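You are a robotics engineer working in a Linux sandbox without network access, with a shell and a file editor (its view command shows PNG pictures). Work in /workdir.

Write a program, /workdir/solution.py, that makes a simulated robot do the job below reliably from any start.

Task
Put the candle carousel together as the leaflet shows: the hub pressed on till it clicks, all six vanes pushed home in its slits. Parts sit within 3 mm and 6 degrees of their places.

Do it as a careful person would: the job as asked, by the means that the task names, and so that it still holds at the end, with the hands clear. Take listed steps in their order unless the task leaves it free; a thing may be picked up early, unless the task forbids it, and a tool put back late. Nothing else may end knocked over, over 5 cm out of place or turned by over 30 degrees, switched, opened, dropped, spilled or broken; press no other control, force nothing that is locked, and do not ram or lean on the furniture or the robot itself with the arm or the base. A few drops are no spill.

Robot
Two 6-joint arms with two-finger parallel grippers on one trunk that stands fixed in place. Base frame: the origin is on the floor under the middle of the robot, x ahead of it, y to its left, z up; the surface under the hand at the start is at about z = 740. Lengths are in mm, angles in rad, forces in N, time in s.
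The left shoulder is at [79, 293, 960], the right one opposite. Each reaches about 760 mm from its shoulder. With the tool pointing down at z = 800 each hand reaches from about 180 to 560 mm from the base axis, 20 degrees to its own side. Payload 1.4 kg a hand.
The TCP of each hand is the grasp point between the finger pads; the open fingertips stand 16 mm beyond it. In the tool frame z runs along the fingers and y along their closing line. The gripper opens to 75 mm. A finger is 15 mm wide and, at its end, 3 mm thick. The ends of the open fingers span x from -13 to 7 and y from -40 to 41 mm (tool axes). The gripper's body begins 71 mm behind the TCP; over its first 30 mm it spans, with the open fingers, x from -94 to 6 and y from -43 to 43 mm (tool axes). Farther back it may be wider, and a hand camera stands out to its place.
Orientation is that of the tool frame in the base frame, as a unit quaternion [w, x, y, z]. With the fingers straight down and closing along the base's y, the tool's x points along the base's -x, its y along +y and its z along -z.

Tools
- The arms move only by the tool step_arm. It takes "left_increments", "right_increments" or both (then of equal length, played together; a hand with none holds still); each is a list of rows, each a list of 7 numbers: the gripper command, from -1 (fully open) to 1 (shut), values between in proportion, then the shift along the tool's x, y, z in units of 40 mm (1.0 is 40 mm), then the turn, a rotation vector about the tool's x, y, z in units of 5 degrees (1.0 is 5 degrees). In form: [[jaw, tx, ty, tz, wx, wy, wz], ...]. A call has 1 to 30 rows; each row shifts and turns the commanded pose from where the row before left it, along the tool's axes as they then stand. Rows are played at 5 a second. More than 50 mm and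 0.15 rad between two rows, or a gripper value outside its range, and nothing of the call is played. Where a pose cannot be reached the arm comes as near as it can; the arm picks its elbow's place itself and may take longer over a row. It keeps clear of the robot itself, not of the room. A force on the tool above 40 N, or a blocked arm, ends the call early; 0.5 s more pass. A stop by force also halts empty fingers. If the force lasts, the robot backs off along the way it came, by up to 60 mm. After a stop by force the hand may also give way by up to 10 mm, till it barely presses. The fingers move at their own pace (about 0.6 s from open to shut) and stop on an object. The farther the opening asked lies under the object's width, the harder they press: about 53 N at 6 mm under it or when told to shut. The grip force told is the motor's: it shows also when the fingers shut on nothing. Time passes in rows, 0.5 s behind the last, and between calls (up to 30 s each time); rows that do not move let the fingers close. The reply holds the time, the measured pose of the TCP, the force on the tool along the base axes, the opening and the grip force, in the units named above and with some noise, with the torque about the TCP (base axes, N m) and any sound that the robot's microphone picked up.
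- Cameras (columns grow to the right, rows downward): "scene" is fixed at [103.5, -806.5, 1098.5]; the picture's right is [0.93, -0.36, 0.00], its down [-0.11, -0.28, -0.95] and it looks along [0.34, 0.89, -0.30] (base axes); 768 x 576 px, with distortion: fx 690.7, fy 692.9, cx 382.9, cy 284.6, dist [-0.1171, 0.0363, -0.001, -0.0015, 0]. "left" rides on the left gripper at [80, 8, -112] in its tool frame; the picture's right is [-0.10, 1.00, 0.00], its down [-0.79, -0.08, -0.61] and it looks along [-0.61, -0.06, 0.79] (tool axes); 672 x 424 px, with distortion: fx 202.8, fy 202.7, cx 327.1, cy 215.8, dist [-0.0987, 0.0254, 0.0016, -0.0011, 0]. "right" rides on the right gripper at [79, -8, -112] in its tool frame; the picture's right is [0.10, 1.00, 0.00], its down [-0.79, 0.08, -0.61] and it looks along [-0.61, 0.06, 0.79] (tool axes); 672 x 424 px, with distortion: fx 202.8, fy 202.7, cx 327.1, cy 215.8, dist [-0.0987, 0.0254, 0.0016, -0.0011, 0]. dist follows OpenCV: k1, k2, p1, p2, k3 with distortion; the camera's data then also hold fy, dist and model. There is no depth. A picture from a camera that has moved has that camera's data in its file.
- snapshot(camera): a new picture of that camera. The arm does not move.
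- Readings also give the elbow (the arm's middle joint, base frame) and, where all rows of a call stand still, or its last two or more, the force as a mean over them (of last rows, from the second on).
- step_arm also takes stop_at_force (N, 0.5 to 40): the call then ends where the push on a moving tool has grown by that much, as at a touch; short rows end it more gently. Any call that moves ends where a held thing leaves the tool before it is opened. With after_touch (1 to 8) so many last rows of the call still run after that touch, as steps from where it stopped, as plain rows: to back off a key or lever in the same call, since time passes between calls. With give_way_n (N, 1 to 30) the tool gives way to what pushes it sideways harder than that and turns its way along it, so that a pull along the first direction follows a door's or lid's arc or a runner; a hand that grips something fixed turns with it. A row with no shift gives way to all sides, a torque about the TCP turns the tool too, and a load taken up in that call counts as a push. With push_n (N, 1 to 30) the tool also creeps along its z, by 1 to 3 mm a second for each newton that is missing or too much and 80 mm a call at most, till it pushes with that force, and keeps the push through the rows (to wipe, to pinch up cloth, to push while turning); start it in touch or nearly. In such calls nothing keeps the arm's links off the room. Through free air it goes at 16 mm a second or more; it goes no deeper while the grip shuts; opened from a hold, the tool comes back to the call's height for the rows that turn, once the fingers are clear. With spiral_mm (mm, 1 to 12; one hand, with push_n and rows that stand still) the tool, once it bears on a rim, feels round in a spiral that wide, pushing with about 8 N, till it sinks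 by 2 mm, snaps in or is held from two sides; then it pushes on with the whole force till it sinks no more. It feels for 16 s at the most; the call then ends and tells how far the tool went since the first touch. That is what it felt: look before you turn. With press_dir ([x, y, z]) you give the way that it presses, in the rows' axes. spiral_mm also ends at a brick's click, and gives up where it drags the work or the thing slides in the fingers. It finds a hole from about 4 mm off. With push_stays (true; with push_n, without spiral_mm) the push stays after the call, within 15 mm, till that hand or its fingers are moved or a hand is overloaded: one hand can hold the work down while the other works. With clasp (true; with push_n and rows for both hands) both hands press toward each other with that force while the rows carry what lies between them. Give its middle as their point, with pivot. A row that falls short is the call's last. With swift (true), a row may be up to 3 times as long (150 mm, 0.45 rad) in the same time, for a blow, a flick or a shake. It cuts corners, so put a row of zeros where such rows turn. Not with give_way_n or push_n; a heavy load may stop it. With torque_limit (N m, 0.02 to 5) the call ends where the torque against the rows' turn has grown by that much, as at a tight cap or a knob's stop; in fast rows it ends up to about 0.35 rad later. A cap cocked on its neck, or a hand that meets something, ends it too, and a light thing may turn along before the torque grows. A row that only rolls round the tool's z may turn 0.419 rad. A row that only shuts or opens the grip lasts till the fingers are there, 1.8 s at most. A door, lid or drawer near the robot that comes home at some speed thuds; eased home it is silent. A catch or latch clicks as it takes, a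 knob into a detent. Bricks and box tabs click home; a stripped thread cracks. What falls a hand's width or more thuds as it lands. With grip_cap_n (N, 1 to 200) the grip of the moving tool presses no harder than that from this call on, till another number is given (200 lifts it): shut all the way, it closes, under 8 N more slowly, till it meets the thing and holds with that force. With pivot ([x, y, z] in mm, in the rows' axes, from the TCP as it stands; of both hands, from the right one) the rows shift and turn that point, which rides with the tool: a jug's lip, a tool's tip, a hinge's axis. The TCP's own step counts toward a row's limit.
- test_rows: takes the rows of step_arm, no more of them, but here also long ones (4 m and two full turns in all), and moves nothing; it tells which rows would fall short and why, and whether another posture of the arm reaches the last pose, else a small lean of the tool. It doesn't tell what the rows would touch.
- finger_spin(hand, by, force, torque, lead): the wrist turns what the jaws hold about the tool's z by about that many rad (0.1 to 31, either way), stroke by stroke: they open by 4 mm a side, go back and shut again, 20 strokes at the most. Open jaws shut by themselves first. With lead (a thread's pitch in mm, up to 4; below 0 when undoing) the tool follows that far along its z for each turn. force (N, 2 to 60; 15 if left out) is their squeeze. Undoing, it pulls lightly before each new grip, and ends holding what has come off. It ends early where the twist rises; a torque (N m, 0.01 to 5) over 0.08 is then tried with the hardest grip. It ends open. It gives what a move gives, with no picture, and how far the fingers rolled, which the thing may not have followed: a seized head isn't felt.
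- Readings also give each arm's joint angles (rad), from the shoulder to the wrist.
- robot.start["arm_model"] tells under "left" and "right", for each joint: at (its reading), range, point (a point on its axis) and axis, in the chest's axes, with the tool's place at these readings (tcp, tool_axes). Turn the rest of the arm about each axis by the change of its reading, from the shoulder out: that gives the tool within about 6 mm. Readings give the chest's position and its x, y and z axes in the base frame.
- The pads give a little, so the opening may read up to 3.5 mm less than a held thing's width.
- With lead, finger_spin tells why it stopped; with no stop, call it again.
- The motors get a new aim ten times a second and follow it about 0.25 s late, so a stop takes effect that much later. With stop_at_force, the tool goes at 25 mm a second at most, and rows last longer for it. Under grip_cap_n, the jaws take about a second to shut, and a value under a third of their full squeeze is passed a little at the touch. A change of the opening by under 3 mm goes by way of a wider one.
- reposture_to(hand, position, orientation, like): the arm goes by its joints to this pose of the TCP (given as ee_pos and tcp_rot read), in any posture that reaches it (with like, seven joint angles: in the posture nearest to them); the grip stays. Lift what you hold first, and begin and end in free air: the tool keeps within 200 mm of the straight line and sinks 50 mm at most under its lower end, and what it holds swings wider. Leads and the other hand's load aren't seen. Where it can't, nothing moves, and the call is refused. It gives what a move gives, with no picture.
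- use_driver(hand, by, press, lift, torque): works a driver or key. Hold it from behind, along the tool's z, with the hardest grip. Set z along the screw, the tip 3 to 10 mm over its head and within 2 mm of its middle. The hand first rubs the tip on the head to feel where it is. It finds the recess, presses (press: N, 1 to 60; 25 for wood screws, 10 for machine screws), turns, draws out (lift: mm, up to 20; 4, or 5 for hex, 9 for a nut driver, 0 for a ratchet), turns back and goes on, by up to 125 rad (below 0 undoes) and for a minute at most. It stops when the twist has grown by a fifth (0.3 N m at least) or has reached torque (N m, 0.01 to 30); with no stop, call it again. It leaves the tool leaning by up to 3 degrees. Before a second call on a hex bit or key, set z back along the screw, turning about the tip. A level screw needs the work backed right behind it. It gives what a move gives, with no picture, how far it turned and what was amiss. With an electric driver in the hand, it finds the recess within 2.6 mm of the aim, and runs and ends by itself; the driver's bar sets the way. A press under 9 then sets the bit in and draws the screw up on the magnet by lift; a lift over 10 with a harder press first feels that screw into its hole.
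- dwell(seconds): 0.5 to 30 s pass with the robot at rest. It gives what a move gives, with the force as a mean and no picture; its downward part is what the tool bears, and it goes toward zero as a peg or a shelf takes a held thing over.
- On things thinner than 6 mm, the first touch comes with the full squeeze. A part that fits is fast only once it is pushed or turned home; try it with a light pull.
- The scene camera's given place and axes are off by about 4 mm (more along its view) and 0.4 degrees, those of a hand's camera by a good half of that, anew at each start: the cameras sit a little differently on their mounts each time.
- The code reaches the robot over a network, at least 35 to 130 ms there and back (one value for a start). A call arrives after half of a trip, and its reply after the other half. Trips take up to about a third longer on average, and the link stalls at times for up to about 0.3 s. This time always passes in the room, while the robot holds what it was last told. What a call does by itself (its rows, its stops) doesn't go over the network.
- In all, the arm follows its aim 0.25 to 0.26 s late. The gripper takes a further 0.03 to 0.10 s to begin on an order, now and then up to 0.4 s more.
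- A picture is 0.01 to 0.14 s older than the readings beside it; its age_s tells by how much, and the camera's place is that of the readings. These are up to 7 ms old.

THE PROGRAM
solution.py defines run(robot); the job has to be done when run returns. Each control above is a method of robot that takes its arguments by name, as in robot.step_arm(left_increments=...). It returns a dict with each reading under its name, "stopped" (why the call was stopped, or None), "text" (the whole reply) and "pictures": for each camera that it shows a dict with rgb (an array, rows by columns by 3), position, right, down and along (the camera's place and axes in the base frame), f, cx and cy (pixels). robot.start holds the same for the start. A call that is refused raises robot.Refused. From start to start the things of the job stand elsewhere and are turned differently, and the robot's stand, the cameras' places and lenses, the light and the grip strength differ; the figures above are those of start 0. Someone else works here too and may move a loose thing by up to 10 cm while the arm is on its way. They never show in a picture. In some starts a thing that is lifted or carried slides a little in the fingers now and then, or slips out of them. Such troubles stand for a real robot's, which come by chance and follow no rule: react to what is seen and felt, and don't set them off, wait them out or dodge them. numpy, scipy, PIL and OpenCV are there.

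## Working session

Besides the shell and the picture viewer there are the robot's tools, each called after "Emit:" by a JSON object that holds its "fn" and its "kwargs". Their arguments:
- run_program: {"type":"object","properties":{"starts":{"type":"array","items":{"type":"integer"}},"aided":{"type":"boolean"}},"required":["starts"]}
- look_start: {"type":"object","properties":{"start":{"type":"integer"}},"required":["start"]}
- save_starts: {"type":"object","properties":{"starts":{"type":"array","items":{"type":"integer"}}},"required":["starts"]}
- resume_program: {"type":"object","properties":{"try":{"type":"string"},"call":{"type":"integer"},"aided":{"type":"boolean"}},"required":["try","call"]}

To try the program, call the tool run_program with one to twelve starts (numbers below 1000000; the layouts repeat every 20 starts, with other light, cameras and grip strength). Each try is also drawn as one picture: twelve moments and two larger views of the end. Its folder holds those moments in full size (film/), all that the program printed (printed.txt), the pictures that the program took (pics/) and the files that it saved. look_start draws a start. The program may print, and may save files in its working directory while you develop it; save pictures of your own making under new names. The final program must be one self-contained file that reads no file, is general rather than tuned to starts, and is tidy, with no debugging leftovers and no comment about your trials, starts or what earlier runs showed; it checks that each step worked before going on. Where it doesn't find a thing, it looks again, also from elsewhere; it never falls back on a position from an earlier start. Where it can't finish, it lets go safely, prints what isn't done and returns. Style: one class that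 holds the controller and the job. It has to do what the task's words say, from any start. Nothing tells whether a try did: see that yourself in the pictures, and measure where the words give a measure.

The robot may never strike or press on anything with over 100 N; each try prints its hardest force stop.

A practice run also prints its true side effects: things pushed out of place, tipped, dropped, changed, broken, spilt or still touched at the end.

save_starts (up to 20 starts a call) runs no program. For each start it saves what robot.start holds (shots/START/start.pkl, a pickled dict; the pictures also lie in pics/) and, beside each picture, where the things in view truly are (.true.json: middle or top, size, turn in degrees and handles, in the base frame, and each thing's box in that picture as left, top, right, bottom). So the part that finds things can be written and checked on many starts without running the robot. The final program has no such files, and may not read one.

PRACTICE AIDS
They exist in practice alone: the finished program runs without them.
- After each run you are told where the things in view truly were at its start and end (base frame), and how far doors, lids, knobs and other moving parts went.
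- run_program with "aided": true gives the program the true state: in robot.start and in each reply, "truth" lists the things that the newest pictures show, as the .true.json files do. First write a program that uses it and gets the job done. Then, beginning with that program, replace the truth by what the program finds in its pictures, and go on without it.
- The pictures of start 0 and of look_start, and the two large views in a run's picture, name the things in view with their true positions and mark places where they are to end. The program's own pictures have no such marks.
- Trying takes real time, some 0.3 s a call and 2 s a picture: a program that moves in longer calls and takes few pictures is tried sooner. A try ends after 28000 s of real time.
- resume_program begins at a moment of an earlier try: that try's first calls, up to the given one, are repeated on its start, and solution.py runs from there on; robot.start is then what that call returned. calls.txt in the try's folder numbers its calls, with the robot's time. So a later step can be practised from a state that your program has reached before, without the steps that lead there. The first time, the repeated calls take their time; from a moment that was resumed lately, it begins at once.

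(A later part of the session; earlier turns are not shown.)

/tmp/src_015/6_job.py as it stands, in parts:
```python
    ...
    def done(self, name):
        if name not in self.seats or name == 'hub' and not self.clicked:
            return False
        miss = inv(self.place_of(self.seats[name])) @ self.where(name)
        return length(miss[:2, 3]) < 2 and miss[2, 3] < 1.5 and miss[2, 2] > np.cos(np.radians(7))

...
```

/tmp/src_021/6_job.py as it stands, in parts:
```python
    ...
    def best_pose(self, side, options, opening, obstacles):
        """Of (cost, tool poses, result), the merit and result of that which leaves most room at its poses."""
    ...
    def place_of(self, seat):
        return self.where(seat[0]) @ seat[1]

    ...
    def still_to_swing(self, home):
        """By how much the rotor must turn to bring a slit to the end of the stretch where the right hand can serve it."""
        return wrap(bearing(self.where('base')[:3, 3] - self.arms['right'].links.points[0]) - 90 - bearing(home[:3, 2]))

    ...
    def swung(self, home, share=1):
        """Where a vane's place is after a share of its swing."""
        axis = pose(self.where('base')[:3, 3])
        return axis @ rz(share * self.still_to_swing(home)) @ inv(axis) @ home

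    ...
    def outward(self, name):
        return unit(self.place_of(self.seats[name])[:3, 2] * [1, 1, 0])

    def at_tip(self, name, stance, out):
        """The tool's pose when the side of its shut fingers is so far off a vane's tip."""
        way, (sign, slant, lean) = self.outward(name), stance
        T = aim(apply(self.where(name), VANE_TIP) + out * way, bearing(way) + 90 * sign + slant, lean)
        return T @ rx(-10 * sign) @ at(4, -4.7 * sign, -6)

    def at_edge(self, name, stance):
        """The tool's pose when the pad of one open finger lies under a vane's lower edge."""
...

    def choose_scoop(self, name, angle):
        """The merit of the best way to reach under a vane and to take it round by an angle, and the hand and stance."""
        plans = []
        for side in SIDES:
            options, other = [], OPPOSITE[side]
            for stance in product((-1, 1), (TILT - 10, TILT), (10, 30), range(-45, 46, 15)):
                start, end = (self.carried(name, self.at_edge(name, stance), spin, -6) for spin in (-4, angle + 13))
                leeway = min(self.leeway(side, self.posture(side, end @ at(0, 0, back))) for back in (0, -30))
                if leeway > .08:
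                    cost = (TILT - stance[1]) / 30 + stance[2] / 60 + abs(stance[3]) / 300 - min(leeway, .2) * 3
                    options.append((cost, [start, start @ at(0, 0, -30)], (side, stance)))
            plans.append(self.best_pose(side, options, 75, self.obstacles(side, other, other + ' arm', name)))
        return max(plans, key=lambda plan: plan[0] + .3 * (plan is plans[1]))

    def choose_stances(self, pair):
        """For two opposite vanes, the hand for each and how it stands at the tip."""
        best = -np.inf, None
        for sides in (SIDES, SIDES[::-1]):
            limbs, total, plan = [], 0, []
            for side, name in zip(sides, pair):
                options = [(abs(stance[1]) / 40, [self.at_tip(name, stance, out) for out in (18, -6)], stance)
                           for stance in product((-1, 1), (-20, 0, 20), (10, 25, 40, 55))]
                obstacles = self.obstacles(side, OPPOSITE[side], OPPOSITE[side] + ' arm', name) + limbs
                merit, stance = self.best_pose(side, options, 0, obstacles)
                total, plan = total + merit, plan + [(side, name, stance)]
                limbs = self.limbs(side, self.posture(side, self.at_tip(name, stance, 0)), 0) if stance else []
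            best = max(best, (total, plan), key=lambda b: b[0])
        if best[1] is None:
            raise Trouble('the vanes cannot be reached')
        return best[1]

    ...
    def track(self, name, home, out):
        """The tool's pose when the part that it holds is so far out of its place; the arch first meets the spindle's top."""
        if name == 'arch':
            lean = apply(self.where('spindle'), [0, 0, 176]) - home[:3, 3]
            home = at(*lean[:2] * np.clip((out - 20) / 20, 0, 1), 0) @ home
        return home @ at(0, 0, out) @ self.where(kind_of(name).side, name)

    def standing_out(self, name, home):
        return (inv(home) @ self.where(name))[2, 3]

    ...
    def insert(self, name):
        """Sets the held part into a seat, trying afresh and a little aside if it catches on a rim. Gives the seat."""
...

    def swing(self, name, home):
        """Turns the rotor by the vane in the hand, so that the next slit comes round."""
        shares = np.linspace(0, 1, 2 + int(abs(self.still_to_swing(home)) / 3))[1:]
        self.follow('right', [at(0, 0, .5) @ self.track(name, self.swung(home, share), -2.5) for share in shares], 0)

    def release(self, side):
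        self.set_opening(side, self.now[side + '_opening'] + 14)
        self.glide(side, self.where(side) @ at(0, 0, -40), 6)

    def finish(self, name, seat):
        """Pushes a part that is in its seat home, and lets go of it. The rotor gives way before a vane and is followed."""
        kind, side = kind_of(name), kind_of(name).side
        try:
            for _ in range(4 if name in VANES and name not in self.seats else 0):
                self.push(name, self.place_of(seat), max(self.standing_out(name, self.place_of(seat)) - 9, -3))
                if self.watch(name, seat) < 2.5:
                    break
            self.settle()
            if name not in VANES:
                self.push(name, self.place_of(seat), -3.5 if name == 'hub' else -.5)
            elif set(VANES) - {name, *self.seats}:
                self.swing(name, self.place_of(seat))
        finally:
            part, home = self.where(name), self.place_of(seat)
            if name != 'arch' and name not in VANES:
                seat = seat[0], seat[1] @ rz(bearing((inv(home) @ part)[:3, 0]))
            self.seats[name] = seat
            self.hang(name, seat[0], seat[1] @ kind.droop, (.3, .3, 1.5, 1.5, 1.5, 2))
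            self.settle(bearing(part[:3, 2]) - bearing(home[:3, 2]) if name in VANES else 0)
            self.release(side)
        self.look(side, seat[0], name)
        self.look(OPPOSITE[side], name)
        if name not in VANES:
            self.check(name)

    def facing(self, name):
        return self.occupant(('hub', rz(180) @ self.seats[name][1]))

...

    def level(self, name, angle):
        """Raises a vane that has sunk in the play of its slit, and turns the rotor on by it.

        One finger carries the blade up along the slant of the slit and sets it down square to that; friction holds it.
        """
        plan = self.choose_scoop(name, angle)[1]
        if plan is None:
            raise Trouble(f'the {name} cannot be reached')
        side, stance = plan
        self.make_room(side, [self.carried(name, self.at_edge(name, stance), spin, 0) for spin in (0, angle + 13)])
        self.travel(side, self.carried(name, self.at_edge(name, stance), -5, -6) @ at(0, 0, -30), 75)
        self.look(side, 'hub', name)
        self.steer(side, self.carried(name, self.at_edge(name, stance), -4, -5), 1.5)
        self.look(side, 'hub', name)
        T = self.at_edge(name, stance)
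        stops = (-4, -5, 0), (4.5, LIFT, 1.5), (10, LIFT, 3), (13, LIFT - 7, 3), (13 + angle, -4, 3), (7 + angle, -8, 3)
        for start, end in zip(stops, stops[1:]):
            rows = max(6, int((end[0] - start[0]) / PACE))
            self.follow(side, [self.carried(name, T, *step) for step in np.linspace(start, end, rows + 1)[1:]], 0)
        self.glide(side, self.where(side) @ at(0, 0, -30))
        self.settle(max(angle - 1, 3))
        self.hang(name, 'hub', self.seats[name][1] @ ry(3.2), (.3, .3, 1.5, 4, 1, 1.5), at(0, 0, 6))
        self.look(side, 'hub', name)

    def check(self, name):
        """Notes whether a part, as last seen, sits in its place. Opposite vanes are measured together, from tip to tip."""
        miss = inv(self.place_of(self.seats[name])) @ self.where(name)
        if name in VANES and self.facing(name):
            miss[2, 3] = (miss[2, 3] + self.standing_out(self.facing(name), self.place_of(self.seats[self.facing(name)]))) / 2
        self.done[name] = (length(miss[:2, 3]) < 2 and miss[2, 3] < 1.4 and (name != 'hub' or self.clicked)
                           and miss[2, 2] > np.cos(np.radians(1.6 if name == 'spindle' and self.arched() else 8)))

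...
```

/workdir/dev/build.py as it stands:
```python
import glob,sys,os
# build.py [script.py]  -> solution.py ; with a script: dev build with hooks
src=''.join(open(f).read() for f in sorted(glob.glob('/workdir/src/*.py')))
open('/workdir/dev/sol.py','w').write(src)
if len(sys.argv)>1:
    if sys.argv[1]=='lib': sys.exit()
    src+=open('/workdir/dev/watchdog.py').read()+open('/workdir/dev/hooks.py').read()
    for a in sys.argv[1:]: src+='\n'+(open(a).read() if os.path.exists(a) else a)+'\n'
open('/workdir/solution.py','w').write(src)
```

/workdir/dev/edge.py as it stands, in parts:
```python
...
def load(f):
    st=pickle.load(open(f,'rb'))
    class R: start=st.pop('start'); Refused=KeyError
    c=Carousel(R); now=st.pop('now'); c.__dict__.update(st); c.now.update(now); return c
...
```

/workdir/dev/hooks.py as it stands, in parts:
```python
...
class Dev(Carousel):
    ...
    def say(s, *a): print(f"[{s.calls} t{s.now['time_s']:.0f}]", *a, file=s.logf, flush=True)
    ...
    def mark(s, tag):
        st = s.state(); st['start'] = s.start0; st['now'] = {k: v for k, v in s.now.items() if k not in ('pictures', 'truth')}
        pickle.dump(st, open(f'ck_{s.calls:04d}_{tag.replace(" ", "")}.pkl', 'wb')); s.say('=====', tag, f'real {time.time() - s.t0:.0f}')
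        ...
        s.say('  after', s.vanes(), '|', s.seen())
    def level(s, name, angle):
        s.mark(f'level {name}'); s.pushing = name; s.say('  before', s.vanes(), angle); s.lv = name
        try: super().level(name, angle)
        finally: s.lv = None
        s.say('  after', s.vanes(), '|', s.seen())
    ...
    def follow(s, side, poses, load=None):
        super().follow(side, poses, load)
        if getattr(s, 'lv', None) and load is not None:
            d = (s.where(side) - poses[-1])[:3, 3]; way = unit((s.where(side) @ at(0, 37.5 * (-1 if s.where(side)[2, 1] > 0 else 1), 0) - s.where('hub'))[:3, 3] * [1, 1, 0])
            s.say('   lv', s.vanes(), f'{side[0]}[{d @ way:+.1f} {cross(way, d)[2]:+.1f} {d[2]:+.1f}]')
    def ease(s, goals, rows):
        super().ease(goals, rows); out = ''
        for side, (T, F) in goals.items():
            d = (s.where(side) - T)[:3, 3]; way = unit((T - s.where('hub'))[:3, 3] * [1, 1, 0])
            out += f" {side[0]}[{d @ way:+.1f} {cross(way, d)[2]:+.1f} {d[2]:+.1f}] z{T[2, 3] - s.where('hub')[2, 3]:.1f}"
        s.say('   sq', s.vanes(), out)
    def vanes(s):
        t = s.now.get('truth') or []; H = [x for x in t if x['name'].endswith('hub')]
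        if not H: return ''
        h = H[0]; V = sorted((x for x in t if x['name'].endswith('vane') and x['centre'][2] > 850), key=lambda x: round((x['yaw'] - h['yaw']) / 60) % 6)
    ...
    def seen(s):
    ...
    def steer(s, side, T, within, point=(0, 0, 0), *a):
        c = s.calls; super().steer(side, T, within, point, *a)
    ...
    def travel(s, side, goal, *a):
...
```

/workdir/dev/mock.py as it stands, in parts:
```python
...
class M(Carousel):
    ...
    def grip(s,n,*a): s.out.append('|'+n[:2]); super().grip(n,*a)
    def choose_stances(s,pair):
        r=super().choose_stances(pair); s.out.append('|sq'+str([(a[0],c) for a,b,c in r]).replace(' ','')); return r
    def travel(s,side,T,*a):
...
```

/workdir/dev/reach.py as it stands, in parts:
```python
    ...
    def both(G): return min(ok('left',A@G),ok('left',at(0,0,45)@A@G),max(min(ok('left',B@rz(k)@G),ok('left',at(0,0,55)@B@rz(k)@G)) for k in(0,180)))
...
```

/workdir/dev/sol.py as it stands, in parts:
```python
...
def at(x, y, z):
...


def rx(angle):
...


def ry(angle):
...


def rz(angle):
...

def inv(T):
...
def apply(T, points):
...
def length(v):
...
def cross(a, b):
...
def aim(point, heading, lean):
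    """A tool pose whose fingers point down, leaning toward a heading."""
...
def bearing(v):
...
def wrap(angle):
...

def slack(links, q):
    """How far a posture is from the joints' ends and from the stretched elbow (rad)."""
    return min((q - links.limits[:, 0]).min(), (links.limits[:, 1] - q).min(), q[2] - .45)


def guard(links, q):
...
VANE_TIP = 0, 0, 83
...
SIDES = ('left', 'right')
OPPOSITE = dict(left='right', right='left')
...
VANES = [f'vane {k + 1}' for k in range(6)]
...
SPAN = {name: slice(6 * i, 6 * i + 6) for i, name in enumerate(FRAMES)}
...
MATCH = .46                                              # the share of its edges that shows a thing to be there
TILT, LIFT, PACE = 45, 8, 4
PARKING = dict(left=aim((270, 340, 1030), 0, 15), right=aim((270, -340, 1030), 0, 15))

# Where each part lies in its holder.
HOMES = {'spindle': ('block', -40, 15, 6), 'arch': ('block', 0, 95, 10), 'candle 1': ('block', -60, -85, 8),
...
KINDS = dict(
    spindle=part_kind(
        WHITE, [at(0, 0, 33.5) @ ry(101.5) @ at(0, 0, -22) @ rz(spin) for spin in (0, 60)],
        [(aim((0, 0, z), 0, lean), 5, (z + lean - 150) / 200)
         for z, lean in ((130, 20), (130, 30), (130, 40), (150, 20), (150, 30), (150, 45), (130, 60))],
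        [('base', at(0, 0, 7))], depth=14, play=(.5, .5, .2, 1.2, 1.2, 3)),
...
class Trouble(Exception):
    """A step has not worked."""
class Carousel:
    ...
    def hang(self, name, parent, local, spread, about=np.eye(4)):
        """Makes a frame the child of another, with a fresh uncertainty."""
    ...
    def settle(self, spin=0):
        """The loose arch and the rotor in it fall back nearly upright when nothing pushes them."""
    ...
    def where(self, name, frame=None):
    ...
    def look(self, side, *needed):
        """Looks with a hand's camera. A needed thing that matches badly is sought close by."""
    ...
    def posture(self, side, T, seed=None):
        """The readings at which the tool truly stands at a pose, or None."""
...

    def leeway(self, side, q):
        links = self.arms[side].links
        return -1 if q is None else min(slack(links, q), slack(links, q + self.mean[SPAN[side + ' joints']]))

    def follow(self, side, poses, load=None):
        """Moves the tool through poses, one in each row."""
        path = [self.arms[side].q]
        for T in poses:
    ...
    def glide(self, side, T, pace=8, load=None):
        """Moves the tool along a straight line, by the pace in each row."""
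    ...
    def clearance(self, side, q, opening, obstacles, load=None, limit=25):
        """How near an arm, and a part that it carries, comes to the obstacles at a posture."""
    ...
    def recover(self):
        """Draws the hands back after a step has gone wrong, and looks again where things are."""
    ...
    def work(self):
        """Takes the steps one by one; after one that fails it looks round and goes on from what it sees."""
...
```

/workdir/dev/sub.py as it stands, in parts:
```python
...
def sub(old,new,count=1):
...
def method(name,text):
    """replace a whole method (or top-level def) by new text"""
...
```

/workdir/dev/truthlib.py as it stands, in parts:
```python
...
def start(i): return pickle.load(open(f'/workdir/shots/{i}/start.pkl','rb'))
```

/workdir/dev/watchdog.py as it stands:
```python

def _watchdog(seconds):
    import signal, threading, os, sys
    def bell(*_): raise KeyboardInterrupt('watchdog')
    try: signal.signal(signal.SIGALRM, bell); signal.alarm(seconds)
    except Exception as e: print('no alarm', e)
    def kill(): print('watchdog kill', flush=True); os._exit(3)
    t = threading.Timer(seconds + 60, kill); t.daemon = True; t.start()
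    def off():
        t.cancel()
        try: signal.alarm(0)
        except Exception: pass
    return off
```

```bash
cd /workdir; cp -r src /tmp/src_021b; cat > /tmp/ed.py <<'E'
import sys; sys.path.insert(0,'/workdir/dev')
from sub import *
sub('''TILT, LIFT, PACE = 45, 8, 4
''','''STROKE = (.5, 1)
''')
method('leeway','''
    def leeway(self, side, q):
        """How far an arm is from its limits, as read and in truth; a large error also shortens its reach."""
        links, shift = self.arms[side].links, length(self.mean[SPAN[side + ' shift']][:3])
        return -1 if q is None else min(slack(links, q), slack(links, q + self.mean[SPAN[side + ' joints']]),
                                        q[2] - .45 - shift / 110)
''')
method('slack','''
def slack(links, q):
    """How far a posture is from the joints' ends (rad)."""
    return min((q - links.limits[:, 0]).min(), (links.limits[:, 1] - q).min())
''')
method('at_tip','''
    def at_tip(self, name, stance, out):
        """The tool's pose when the side of its shut fingers is so far off a vane's tip."""
        way, (sign, slant, lean) = self.outward(name), stance
        T = aim(apply(self.where(name), VANE_TIP) + out * way, bearing(way) + 90 * sign + slant, lean)
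        return T @ rx(-10 * sign) @ at(4, -4.7 * sign, -6)
''')
method('at_edge','''
    def at_edge(self, name, stance, out):
        """The tool's pose when the pad of one open finger is so far under a vane's lower edge, or farther back."""
        (sign, tilt, slant, lean), rim = stance, apply(self.where(name), self.forms['vane'].skin)
        R = rz(bearing(self.outward(name)) + slant) @ rx(tilt) @ ry(180 + lean)
        T = at(*rim[np.argmin(rim @ R[:3, 1])]) @ R @ rz(90 - 90 * sign)
        return T @ at(3, (37.5 + min(out, 6)) * sign, -6 - 2.5 * max(out - 6, 0))
''')
method('carried','')
method('choose_scoop','')
method('choose_stances','''
    def choose_stances(self, pair, touch, stances, opening):
        """For two opposite vanes, the hand for each and how it stands to touch it, of some (cost, stance)."""
        best = -np.inf, None
        for sides in (SIDES, SIDES[::-1]):
            limbs, total, plan = [], 0, []
            for side, name in sorted(zip(sides, pair), key=lambda task: -self.outward(task[1])[0]):
                options = [(cost, [touch(name, stance, out) for out in (-6, 18)], stance) for cost, stance in stances]
                obstacles = self.obstacles(side, OPPOSITE[side], OPPOSITE[side] + ' arm', name) + limbs
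                merit, stance = self.best_pose(side, options, opening, obstacles)
                total, plan = total + merit, plan + [(side, name, stance)]
                limbs = self.limbs(side, self.posture(side, touch(name, stance, 0)), opening) if stance else []
            best = max(best, (total, plan), key=lambda b: b[0])
        if best[1] is None:
            raise Trouble('the vanes cannot be reached')
        return best[1]
''')
method('squeeze','''
    def flank(self, name, touch, stances, opening):
        """Brings the hands close to a vane and to the opposite one. Gives (hand, vane, stance) for both."""
        plan = self.choose_stances((name, self.facing(name)), touch, stances, opening)
        for side, vane, stance in plan:
            self.travel(side, touch(vane, stance, 18), opening)
            self.look(side, 'hub', vane)
        for side, vane, stance in plan:
            self.steer(side, touch(vane, stance, 5), 1.5)
            self.look(side, 'hub', vane)
        return plan

    def squeeze(self, name):
        """Pushes a vane and the opposite one home between the fingertips of both hands, and sets the rotor upright."""
        plan = self.flank(name, self.at_tip, TIP_STANCES, 0)
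        lean = (self.where('hub') - self.where('base'))[:3, 3] @ self.outward(name) * self.outward(name)
        for out, force, share in ((-2, 0, .5), (-2, 2, 1), (0, 0, 1), (5, 0, 1)):
            goals = {}
            for side, vane, stance in plan:
                T = self.at_tip(vane, stance, out - self.standing_out(vane, self.place_of(self.seats[vane])))
                goals[side] = at(*-share * lean) @ T, -force * self.outward(vane)
            self.ease(goals, 8)
        for side, vane, stance in plan:
            self.glide(side, at(*13 * self.outward(vane)) @ self.where(side))
        self.review(plan, KINDS['vane'].droop)

    def level(self, name):
        """Raises a vane and the opposite one, which have sunk in the play of their slits.

        A finger under each blade carries it up along the slant of its slit, where friction then holds it. The touch is
        brief, since the other vanes sink as long as it lasts.
        """
        plan, commands = self.flank(name, self.at_edge, EDGE_STANCES, 75), {}
        for side, vane, stance in plan:
            arm, home, T = self.arms[side], self.place_of(self.seats[vane]), self.at_edge(vane, stance, 0)
            rise = 3 + apply(home, [0, 0, 72])[2] - apply(self.where(vane), [0, 0, 72])[2]
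            up, aside = np.array([0, 0, rise]), .8 * rise * cross(np.array([0, 0, 1]), self.outward(vane))
            shifts = [share * (up + aside) for share in STROKE] + [.6 * aside - [0, 0, 7]]
            path = [self.posture(side, at(*shift) @ T, arm.q) for shift in shifts]
            if min(self.leeway(side, q) for q in path) < 0:
                raise Trouble(f'the {side} hand cannot reach that far')
            commands[side] = path + arm.sag
        self.send(commands, 0)
        for side, vane, stance in plan:
            self.glide(side, self.where(side) @ at(0, 0, -30))
        self.review(plan, ry(3.2))

    def review(self, plan, droop):
        """Looks how two vanes that the hands have just left sit in their slits."""
        self.settle()
        for _, vane, _ in plan:
            self.hang(vane, 'hub', self.seats[vane][1] @ droop, (.3, .3, 2, 3, 1, 1.5), at(0, 0, 6))
        for side, vane, _ in plan:
            self.look(side, 'hub', vane)
        for _, vane, _ in plan:
            self.check(vane)
''')
s=open('/workdir/src/6_job.py').read()
a=s.index('    def level(self, name, angle):'); b=s.index('    def check(self, name):')
open('/workdir/src/6_job.py','w').write(s[:a]+s[b:])
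sub('''# Where each part lies in its holder.''','''# (cost, stance) of a hand beside a vane's tip and under its lower edge.
TIP_STANCES = [(abs(stance[1]) / 40, stance) for stance in product((-1, 1), (-20, 0, 20), (10, 25, 40, 55))]
EDGE_STANCES = [(slant / 150 + abs(lean) / 300, (sign, tilt, slant, lean)) for sign in (-1, 1) for lean in range(-75, 76, 15)
                for tilt, slant in ((45, 15), (50, 40), (55, 65), (55, 90), (60, 110))]

# Where each part lies in its holder.''')
# the last vane is swung only till none points straight away
sub('''            elif set(VANES) - {name, *self.seats}:
                self.swing(name, self.place_of(seat))''','''            else:
                self.swing(name, self.place_of(seat))''')
method('swing','''
    def swing(self, name, home):
        """Turns the rotor by the vane in the hand, so that the next slit comes round or, at last, all vanes are in reach."""
        whole, last = self.still_to_swing(home), not set(VANES) - {name, *self.seats}
        angle = np.clip(wrap(LAST_BEARING - bearing(home[:3, 2])), 0, max(whole, 0)) if last else whole
        shares = np.linspace(0, angle / whole, 2 + int(abs(angle) / 3))[1:]
        self.follow('right', [at(0, 0, .5) @ self.track(name, self.swung(home, share), -2.5) for share in shares], 0)
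''')
sub('''STROKE = (.5, 1)
''','''STROKE = (.5, 1)
LAST_BEARING = -90                                       # where the last vane is left pointing
''')
# hooks
h=open('/workdir/dev/hooks.py').read()
a=h.index('    def level(s, name, angle):'); b=h.index('    def ease(s, goals, rows):')
h=h[:a]+'''    def level(s, name):
        s.mark(f'level {name}'); s.pushing = name; s.say('  before', s.vanes(), STROKE); s.lv = True
        try: super().level(name)
        finally: s.lv = False
        s.say('  after', s.vanes(), '|', s.seen())
    def choose_stances(s, pair, *a):
        t = time.time(); r = super().choose_stances(pair, *a); s.say('  stances', [(x[0][0], x[1][-1], round(bearing(s.outward(x[1]))), x[2]) for x in r], f'{time.time() - t:.0f}s'); return r
    def send(s, commands, rest):
        two = getattr(s, 'lv', False) and len(commands) == 2
        if two: s.say('   l0', s.vanes(), '|', s.seen())
        super().send(commands, rest)
        if two: s.say('   l1', s.vanes())
'''+h[b:]
open('/workdir/dev/hooks.py','w').write(h)
m=open('/workdir/dev/mock.py').read()
m=m.replace("def choose_stances(s,pair):\n        r=super().choose_stances(pair); s.out.append('|sq'+str([(a[0],c) for a,b,c in r]).replace(' ','')); return r","def choose_stances(s,pair,*k):\n        t=time.time(); r=super().choose_stances(pair,*k); s.out.append('|'+str([(a[0],round(bearing(s.outward(b))),c,round(s.leeway(a,s.posture(a,k[0](b,c,0))),2).item()) for a,b,c in r]).replace(' ','').replace(\"'\",'')+f'{time.time()-t:.0f}s'); return r")
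open('/workdir/dev/mock.py','w').write(m)
E
python3 /tmp/ed.py; python3 dev/build.py lib; cat > /tmp/m.py <<'E'
import sys,time; sys.path.insert(0,'/workdir/dev')
from mock import *; import pickle,glob
def loadm(s,pat):
    m=M(s%20); st=pickle.load(open(sorted(glob.glob(f'/workdir/runs/02*_start{s}/ck_*{pat}*.pkl'))[0],'rb')); st.pop('start'); now=st.pop('now'); m.__dict__.update(st); m.now.update(now)
    for a in m.arms.values(): a.sag=0*a.sag
    return m
if __name__=='__main__':
 for s in eval(sys.argv[1]):
  for h in eval(sys.argv[2]):
    m=loadm(s,'squeeze'); b=bearing(m.outward('vane 6')); m.settle(h-b); t=time.time()
    for n in VANES[:3]:
        try: m.level(n)
        except Trouble as e: m.out.append('TROUBLE '+str(e))
    print(s,round(b),h,m.where('base')[:2,3],f'sim{m.t:.0f} {time.time()-t:.0f}s',' '.join(m.out),flush=True)
E
export OMP_NUM_THREADS=1; (timeout 500 python3 /tmp/m.py '[148,153,158]' '[-105,-90,-75]' > /tmp/a.txt &  timeout 500 python3 /tmp/m.py '[150,154,151]' '[-105,-90,-75]' > /tmp/b.txt; wait); cat /tmp/a.txt /tmp/b.txt
```

```text
148 -111 -105 [405.  28.] sim75 3s |[(r,15,(1,55,65,-60),0.25),(l,-165,(1,45,15,0),0.42)]1s |[(r,-45,(1,45,15,0),0.96),(l,135,(-1,45,15,30),0.76)]1s |[(l,75,(-1,50,40,60),0.31),(r,-105,(-1,45,15,30),0.67)]1s
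148 -111 -90 [405.  28.] sim60 3s |[(l,30,(-1,55,90,45),0.38),(r,-150,(-1,45,15,30),0.7)]1s |[(r,-30,(1,45,15,0),0.9),(l,150,(-1,45,15,30),0.66)]1s |[(l,90,(-1,45,15,60),0.32),(r,-90,(1,45,15,15),0.31)]1s
148 -111 -75 [405.  28.] sim62 3s |[(l,45,(-1,55,65,60),0.26),(r,-135,(-1,45,15,30),0.86)]1s |[(r,-15,(1,45,15,0),0.47),(l,165,(-1,45,15,30),0.56)]1s |[(r,-75,(1,45,15,0),0.48),(l,105,(-1,45,15,45),0.49)]1s
153 -119 -105 [436.  11.] sim72 4s |[(r,15,(1,50,40,-45),0.47),(l,-165,(1,45,15,0),0.39)]1s |[(r,-45,(1,45,15,0),1.01),(l,135,(-1,45,15,30),0.72)]1s |[(l,75,(-1,50,40,60),0.28),(r,-105,(-1,45,15,30),0.77)]1s
153 -119 -90 [436.  11.] sim59 3s |[(l,30,(-1,55,90,60),0.32),(r,-150,(-1,45,15,30),0.75)]1s |[(r,-30,(1,45,15,0),0.69),(l,150,(-1,45,15,30),0.69)]1s |[(l,90,(-1,45,15,60),0.29),(r,-90,(1,45,15,0),0.27)]1s
153 -119 -75 [436.  11.] sim60 3s |[(l,45,(-1,55,90,45),0.42),(r,-135,(-1,45,15,30),0.93)]1s |[(r,-15,(1,45,15,-15),0.74),(l,165,(-1,45,15,30),0.58)]1s |[(r,-75,(1,45,15,0),0.53),(l,105,(-1,45,15,45),0.46)]1s
158 -117 -105 [470.  57.] sim62 3s |[(l,15,(-1,60,110,60),0.34),(r,-165,(-1,45,15,45),0.64)]1s |[(r,-45,(1,45,15,0),0.53),(l,135,(-1,45,15,30),0.69)]1s |[(l,75,(-1,50,40,60),0.29),(r,-105,(-1,45,15,30),0.91)]1s
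158 -117 -90 [470.  57.] sim57 3s |[(l,30,(-1,55,90,60),0.3),(r,-150,(-1,45,15,30),0.77)]1s |[(r,-30,(1,45,15,-15),0.51),(l,150,(-1,45,15,30),0.86)]1s |[(l,90,(-1,50,40,45),0.44),(r,-90,(1,45,15,0),0.28)]1s
158 -117 -75 [470.  57.] sim62 3s |[(l,45,(-1,55,90,45),0.41),(r,-135,(-1,45,15,30),0.99)]1s |[(r,-15,(1,55,65,-60),0.58),(l,165,(-1,45,15,30),0.76)]1s |[(r,-75,(1,45,15,0),0.53),(l,105,(-1,45,15,60),0.35)]1s
150 -114 -105 [463.  41.] sim61 3s |[(l,15,(-1,60,110,60),0.37),(r,-165,(-1,45,15,45),0.62)]1s |[(r,-45,(1,45,15,0),0.85),(l,135,(-1,45,15,30),0.71)]1s |[(l,75,(-1,50,40,60),0.3),(r,-105,(-1,45,15,30),0.92)]1s
150 -114 -90 [463.  41.] sim58 3s |[(l,30,(-1,55,90,60),0.33),(r,-150,(-1,45,15,30),0.76)]1s |[(r,-30,(1,45,15,0),0.35),(l,150,(-1,45,15,30),0.9)]1s |[(r,-90,(1,45,15,0),0.28),(l,90,(-1,50,40,45),0.46)]1s
150 -114 -75 [463.  41.] sim59 3s |[(l,45,(-1,55,90,45),0.44),(r,-135,(-1,45,15,30),0.97)]1s |[(r,-15,(1,45,15,-15),0.42),(l,165,(-1,45,15,30),0.8)]1s |[(r,-75,(1,45,15,0),0.54),(l,105,(-1,45,15,60),0.38)]1s
154 -109 -105 [432.  53.] sim72 3s |[(r,15,(1,50,40,-45),0.4),(l,-165,(1,45,15,15),0.32)]1s |[(r,-45,(1,45,15,0),0.85),(l,135,(-1,45,15,30),0.7)]1s |[(l,75,(-1,50,40,60),0.3),(r,-105,(-1,45,15,30),0.87)]1s
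154 -109 -90 [432.  53.] sim62 3s |[(l,30,(-1,55,90,60),0.32),(r,-150,(-1,45,15,30),0.67)]1s |[(r,-30,(1,45,15,0),0.61),(l,150,(-1,45,15,30),0.82)]1s |[(r,-90,(-1,45,15,30),0.76),(l,90,(-1,50,40,45),0.45)]1s
154 -109 -75 [432.  53.] sim60 3s |[(l,45,(-1,55,90,45),0.43),(r,-135,(-1,45,15,30),0.85)]1s |[(r,-15,(1,45,15,-15),0.64),(l,165,(-1,45,15,30),0.68)]1s |[(r,-75,(1,45,15,0),0.37),(l,105,(-1,45,15,45),0.43)]1s
151 -105 -105 [385.  48.] sim75 4s |[(r,15,(1,55,65,-60),0.31),(l,-165,(1,45,15,0),0.37)]1s |[(r,-45,(1,45,15,0),0.92),(l,135,(-1,45,15,30),0.71)]1s |[(l,75,(-1,50,40,60),0.29),(r,-105,(-1,45,15,30),0.71)]1s
151 -105 -90 [385.  48.] sim60 3s |[(l,30,(-1,55,90,60),0.31),(r,-150,(-1,45,15,30),0.66)]1s |[(r,-30,(1,45,15,0),0.97),(l,150,(-1,45,15,30),0.63)]1s |[(r,-90,(1,45,15,15),0.26),(l,90,(-1,50,40,45),0.44)]1s
151 -105 -75 [385.  48.] sim63 3s |[(l,45,(-1,55,65,60),0.24),(r,-135,(-1,45,15,30),0.81)]1s |[(r,-15,(1,45,15,0),0.57),(l,165,(-1,45,15,30),0.51)]1s |[(r,-75,(1,45,15,0),0.43),(l,105,(-1,45,15,45),0.47)]1s
```

```bash
cd /workdir; cat > dev/x4.py <<'E'
LIMIT = 3000
VARIANTS = [(.4, 1), (1, 1), (1.2,), (.2, .6, 1), (.6, 1.3), (.4, 1, 1)]
def attempt(c, f):
    try: f()
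    except Trouble as e:
        try: c.recover()
        except Trouble: pass
def flicks(c, k):
    global STROKE
    STROKE = VARIANTS[k % 6]
    for n in sorted(VANES, key=lambda n: abs(wrap(bearing(c.outward(n)) + 60)))[:3]: attempt(c, lambda: c.level(n))
def script(c):
    k = int(10 * sum(c.robot.start['left_ee_pos']))
    leave = c.leave; c.leave = lambda: None
    plain = c.assemble
    def assemble(name):
        if name == 'finial' and not getattr(c, 'tried', 0): c.tried = 1; flicks(c, k)
        if name in VANES and 'finial' in c.seats: c.done[name] = True; return
        return plain(name)
    c.assemble = assemble
    c.work()
    for i in (1, 2, 3):
        if len(c.seats) == 12 and time.time() - c.t0 < 1500: flicks(c, k + i)
    attempt(c, c.inspect); leave()
    c.send({'left': []}, 90); c.say('  at end', c.vanes())
E
export OMP_NUM_THREADS=1; cat > /tmp/g.py <<'E'
import sys; sys.path.insert(0,'/tmp')
from m import *
for s in (148,158):
    m=loadm(s,'squeeze'); m.settle(-90-bearing(m.outward('vane 6')))
    for n in VANES[:3]:
        for side,v,st in m.choose_stances((n,m.facing(n)),m.at_edge,EDGE_STANCES,75):
            body=[m.body(v,m.where(v))]; rest=m.obstacles(side,v,OPPOSITE[side],OPPOSITE[side]+' arm')
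            T=m.at_edge(v,st,0); aside=7.6*cross(np.array([0,0,1]),m.outward(v)); D=at(*.6*aside-[0,0,7])@T
            P=[m.at_edge(v,st,o) for o in (18,12,5,0)]+[at(*aside+[0,0,9.5])@T,D,D@at(0,0,-30)]
            print(s,side,round(bearing(m.outward(v))),st,[round(float(m.clearance(side,m.posture(side,U),75,body)),1) for U in P],[round(float(m.clearance(side,m.posture(side,U),75,rest))) for U in P],apply(inv(m.where(v))@T,[-3,-37.5*st[0],6]),'rise',round(3+apply(m.place_of(m.seats[v]),[0,0,72])[2]-apply(m.where(v),[0,0,72])[2],1))
E
python3 /tmp/g.py; cat > /tmp/m4.py <<'E'
import sys; sys.path.insert(0,'/workdir/dev')
from mock import *; import sol
exec(open('/workdir/dev/x4.py').read())
for i in eval(sys.argv[1]):
    m=M(i); m.t0=time.time()-2000; m.say=lambda *a:0; m.vanes=lambda:0; t=time.time(); script(m); o=' '.join(m.out); print(i,f'{time.time()-t:.0f}s',o[o.index('|[('):][:420],flush=True)
E
(timeout 280 python3 /tmp/m4.py '[13,18,4]' > /tmp/a.txt 2>&1 &  timeout 280 python3 /tmp/m4.py '[10,11,12]' > /tmp/b.txt 2>&1; wait); cat /tmp/a.txt /tmp/b.txt
```

```text
148 left 30 (-1, 55, 90, 45) [5.6, -1.8, -2.9, 0.0, -1.4, 5.5, 10.2] [25, 25, 25, 25, 25, 17, 25] [ 2. -8. 81.] rise 9.6
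148 right -150 (-1, 45, 15, 30) [10.8, -0.2, -1.8, 0.0, -1.5, 2.0, 8.6] [25, 25, 25, 25, 25, 24, 25] [  2. -14.  75.] rise 9.5
148 right -30 (1, 45, 15, 0) [16.6, 1.9, -0.2, 0.0, -1.6, 1.9, 7.2] [25, 25, 25, 25, 25, 25, 25] [  2. -15.  75.] rise 9.0
148 left 150 (-1, 45, 15, 30) [10.5, -0.7, -1.6, 0.0, -1.0, 2.0, 8.1] [25, 25, 25, 25, 25, 25, 25] [  2. -14.  75.] rise 9.7
148 left 90 (-1, 45, 15, 60) [8.5, -1.3, -0.2, 0.0, -2.0, 2.1, 9.9] [25, 25, 25, 25, 25, 25, 25] [  2. -15.  75.] rise 10.2
148 right -90 (1, 45, 15, 15) [14.5, 0.7, -1.4, 0.0, -1.7, 1.9, 7.4] [25, 25, 25, 25, 25, 25, 25] [  2. -15.  75.] rise 6.6
158 left 30 (-1, 55, 90, 60) [4.5, -1.9, -2.9, 0.0, -1.4, 5.4, 10.7] [25, 25, 25, 25, 25, 18, 25] [ 2. -8. 81.] rise 9.7
158 right -150 (-1, 45, 15, 30) [10.4, -0.5, -1.6, 0.0, -0.8, 2.0, 8.1] [25, 25, 25, 25, 25, 23, 25] [  2. -14.  75.] rise 10.0
158 right -30 (1, 45, 15, -15) [15.0, 0.5, -0.5, 0.0, -0.5, 2.0, 5.7] [23, 22, 20, 19, 24, 17, 21] [  2. -14.  75.] rise 9.8
158 left 150 (-1, 45, 15, 30) [10.6, -0.8, -1.6, 0.0, -1.1, 2.0, 8.1] [25, 25, 25, 25, 25, 25, 25] [  2. -14.  75.] rise 9.3
158 left 90 (-1, 50, 40, 45) [6.7, -1.3, -2.5, 0.0, -2.2, 3.3, 8.2] [25, 25, 25, 25, 25, 25, 25] [  2. -14.  75.] rise 10.2
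158 right -90 (1, 45, 15, 0) [16.5, 1.8, -0.0, 0.0, -1.4, 1.9, 7.2] [25, 25, 25, 25, 25, 25, 25] [  2. -15.  75.] rise 7.9
The carousel is together.
13 26s |[(l,30,(-1,0,40),0.75),(r,-150,(-1,0,10),0.62)]0s |[(r,-30,(1,0,40),0.71),(l,150,(1,0,10),0.63)]0s |[(r,-90,(1,0,10),0.53),(l,90,(-1,0,25),0.92)]0s |[(r,-90,(1,45,15,0),0.28),(l,90,(-1,45,15,60),0.33)]1s |[(r,-30,(1,45,15,0),0.77),(l,150,(-1,45,15,30),0.8)]1s |[(l,30,(-1,55,90,60),0.36),(r,-150,(-1,45,15,30),0.74)]1s |fi  P w228@-107^13 l-30/25m-0.6 P P P P P
The carousel is together.
18 26s |[(l,30,(-1,0,40),0.51),(r,-150,(-1,0,10),0.52)]0s |[(r,-30,(1,0,55),0.78),(l,150,(1,0,10),0.55)]0s |[(r,-90,(1,0,10),0.37),(l,90,(-1,0,55),0.77)]0s |[(r,-90,(1,45,15,0),0.25),(l,90,(-1,50,40,45),0.45)]1s |[(r,-30,(1,45,15,0),0.26),(l,150,(-1,45,15,30),0.87)]1s |[(l,30,(-1,55,90,60),0.31),(r,-150,(-1,45,15,30),0.75)]1s |fi  P w228@-107^13 l-30/25m-0.6 P P P P P
The carousel is together.
4 24s |[(l,30,(-1,0,40),0.66),(r,-150,(-1,0,10),0.54)]0s |[(r,-30,(1,0,40),0.42),(l,150,(-1,0,10),0.56)]0s |[(r,-90,(1,0,10),0.43),(l,90,(-1,0,55),0.64)]0s |[(r,-90,(1,45,15,15),0.28),(l,90,(-1,50,40,45),0.44)]1s |[(r,-30,(1,45,15,0),0.52),(l,150,(-1,45,15,30),0.8)]1s |[(l,30,(-1,55,90,60),0.29),(r,-150,(-1,45,15,30),0.71)]1s |fi  P w227@-107^13 l-30/15m-0.5 P P P P P
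The carousel is together.
10 25s |[(l,30,(-1,0,40),0.55),(r,-150,(-1,0,10),0.55)]0s |[(r,-30,(1,0,55),0.84),(l,150,(1,0,10),0.6)]0s |[(r,-90,(1,0,10),0.42),(l,90,(-1,0,40),1.05)]0s |[(r,-90,(1,45,15,0),0.27),(l,90,(-1,50,40,45),0.45)]1s |[(r,-30,(1,45,15,0),0.41),(l,150,(-1,45,15,30),0.9)]1s |[(l,30,(-1,55,90,60),0.32),(r,-150,(-1,45,15,30),0.75)]1s |fi  P w228@-107^13 l-30/25m-0.6 P P P P P
The carousel is together.
11 26s |[(l,30,(-1,0,25),0.49),(r,-150,(-1,0,10),0.65)]0s |[(r,-30,(1,0,25),0.45),(l,150,(1,0,10),0.67)]0s |[(r,-90,(1,0,10),0.6),(l,90,(-1,0,10),0.63)]0s |[(r,-90,(1,45,15,15),0.28),(l,90,(-1,45,15,60),0.33)]1s |[(r,-30,(1,45,15,0),0.96),(l,150,(-1,45,15,30),0.61)]1s |[(l,30,(-1,55,90,60),0.34),(r,-150,(-1,45,15,30),0.68)]1s |fi  P w228@-122^13 l-45/15m-0.5 P P P P P
The carousel is together.
12 26s |[(l,30,(-1,0,40),0.7),(r,-150,(-1,0,10),0.57)]0s |[(r,-30,(1,0,40),0.54),(l,150,(1,0,10),0.59)]0s |[(r,-90,(1,0,10),0.47),(l,90,(-1,0,40),0.91)]0s |[(r,-90,(1,45,15,15),0.3),(l,90,(-1,50,40,45),0.44)]1s |[(r,-30,(1,45,15,0),0.63),(l,150,(-1,45,15,30),0.78)]1s |[(l,30,(-1,55,90,60),0.3),(r,-150,(-1,45,15,30),0.71)]1s |fi  P w228@-107^13 l-30/15m-0.5 P P P P P
```

```bash
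cd /workdir; export OMP_NUM_THREADS=1; python3 - <<'E'
import sys; sys.path.insert(0,'/workdir/dev')
from sub import *
sub("(37.5 + min(out, 6)) * sign","(37.5 - min(out, 6)) * sign")
sub("[.6 * aside - [0, 0, 7]]","[.6 * aside - [0, 0, 8]]")
E
python3 dev/build.py lib; python3 /tmp/g.py | head -6;  timeout 280 python3 /tmp/m4.py '[13]' | cut -c1-300; python3 dev/build.py dev/x4.py
```

```text
148 left 30 (-1, 55, 90, 45) [10.2, 6.0, 3.9, 0.0, -1.4, 5.5, 10.2] [25, 25, 20, 25, 25, 17, 25] [ 2. -8. 81.] rise 9.6
148 right -150 (-1, 45, 15, 30) [13.3, 6.0, 4.4, 0.0, -1.5, 2.0, 8.6] [25, 25, 25, 25, 25, 24, 25] [  2. -14.  75.] rise 9.5
148 right -30 (1, 45, 15, 0) [14.4, 6.0, 4.5, 0.0, -1.6, 1.9, 7.2] [25, 25, 25, 25, 25, 25, 25] [  2. -15.  75.] rise 9.0
148 left 150 (-1, 45, 15, 30) [13.0, 6.0, 4.6, 0.0, -1.0, 2.0, 8.1] [25, 25, 25, 25, 25, 25, 25] [  2. -14.  75.] rise 9.7
148 left 90 (-1, 45, 15, 60) [13.7, 6.0, 4.9, 0.0, -2.0, 2.1, 9.9] [25, 25, 25, 25, 25, 25, 25] [  2. -15.  75.] rise 10.2
148 right -90 (1, 45, 15, 15) [13.2, 6.0, 4.6, 0.0, -1.7, 1.9, 7.4] [25, 25, 25, 25, 25, 25, 25] [  2. -15.  75.] rise 6.6
The carousel is together.
13 25s |[(l,30,(-1,0,40),0.75),(r,-150,(-1,0,10),0.62)]0s |[(r,-30,(1,0,40),0.71),(l,150,(1,0,10),0.63)]0s |[(r,-90,(1,0,10),0.53),(l,90,(-1,0,25),0.92)]0s |[(r,-90,(1,45,15,0),0.28),(l,90,(-1,45,15,60),0.33)]1s |[(r,-30,(1,45,15,0),0.77),(l,150,(-1,45,15,30),0.8)]1s |[(l,30,(-1,55,90,60),0.36),(r,-
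```

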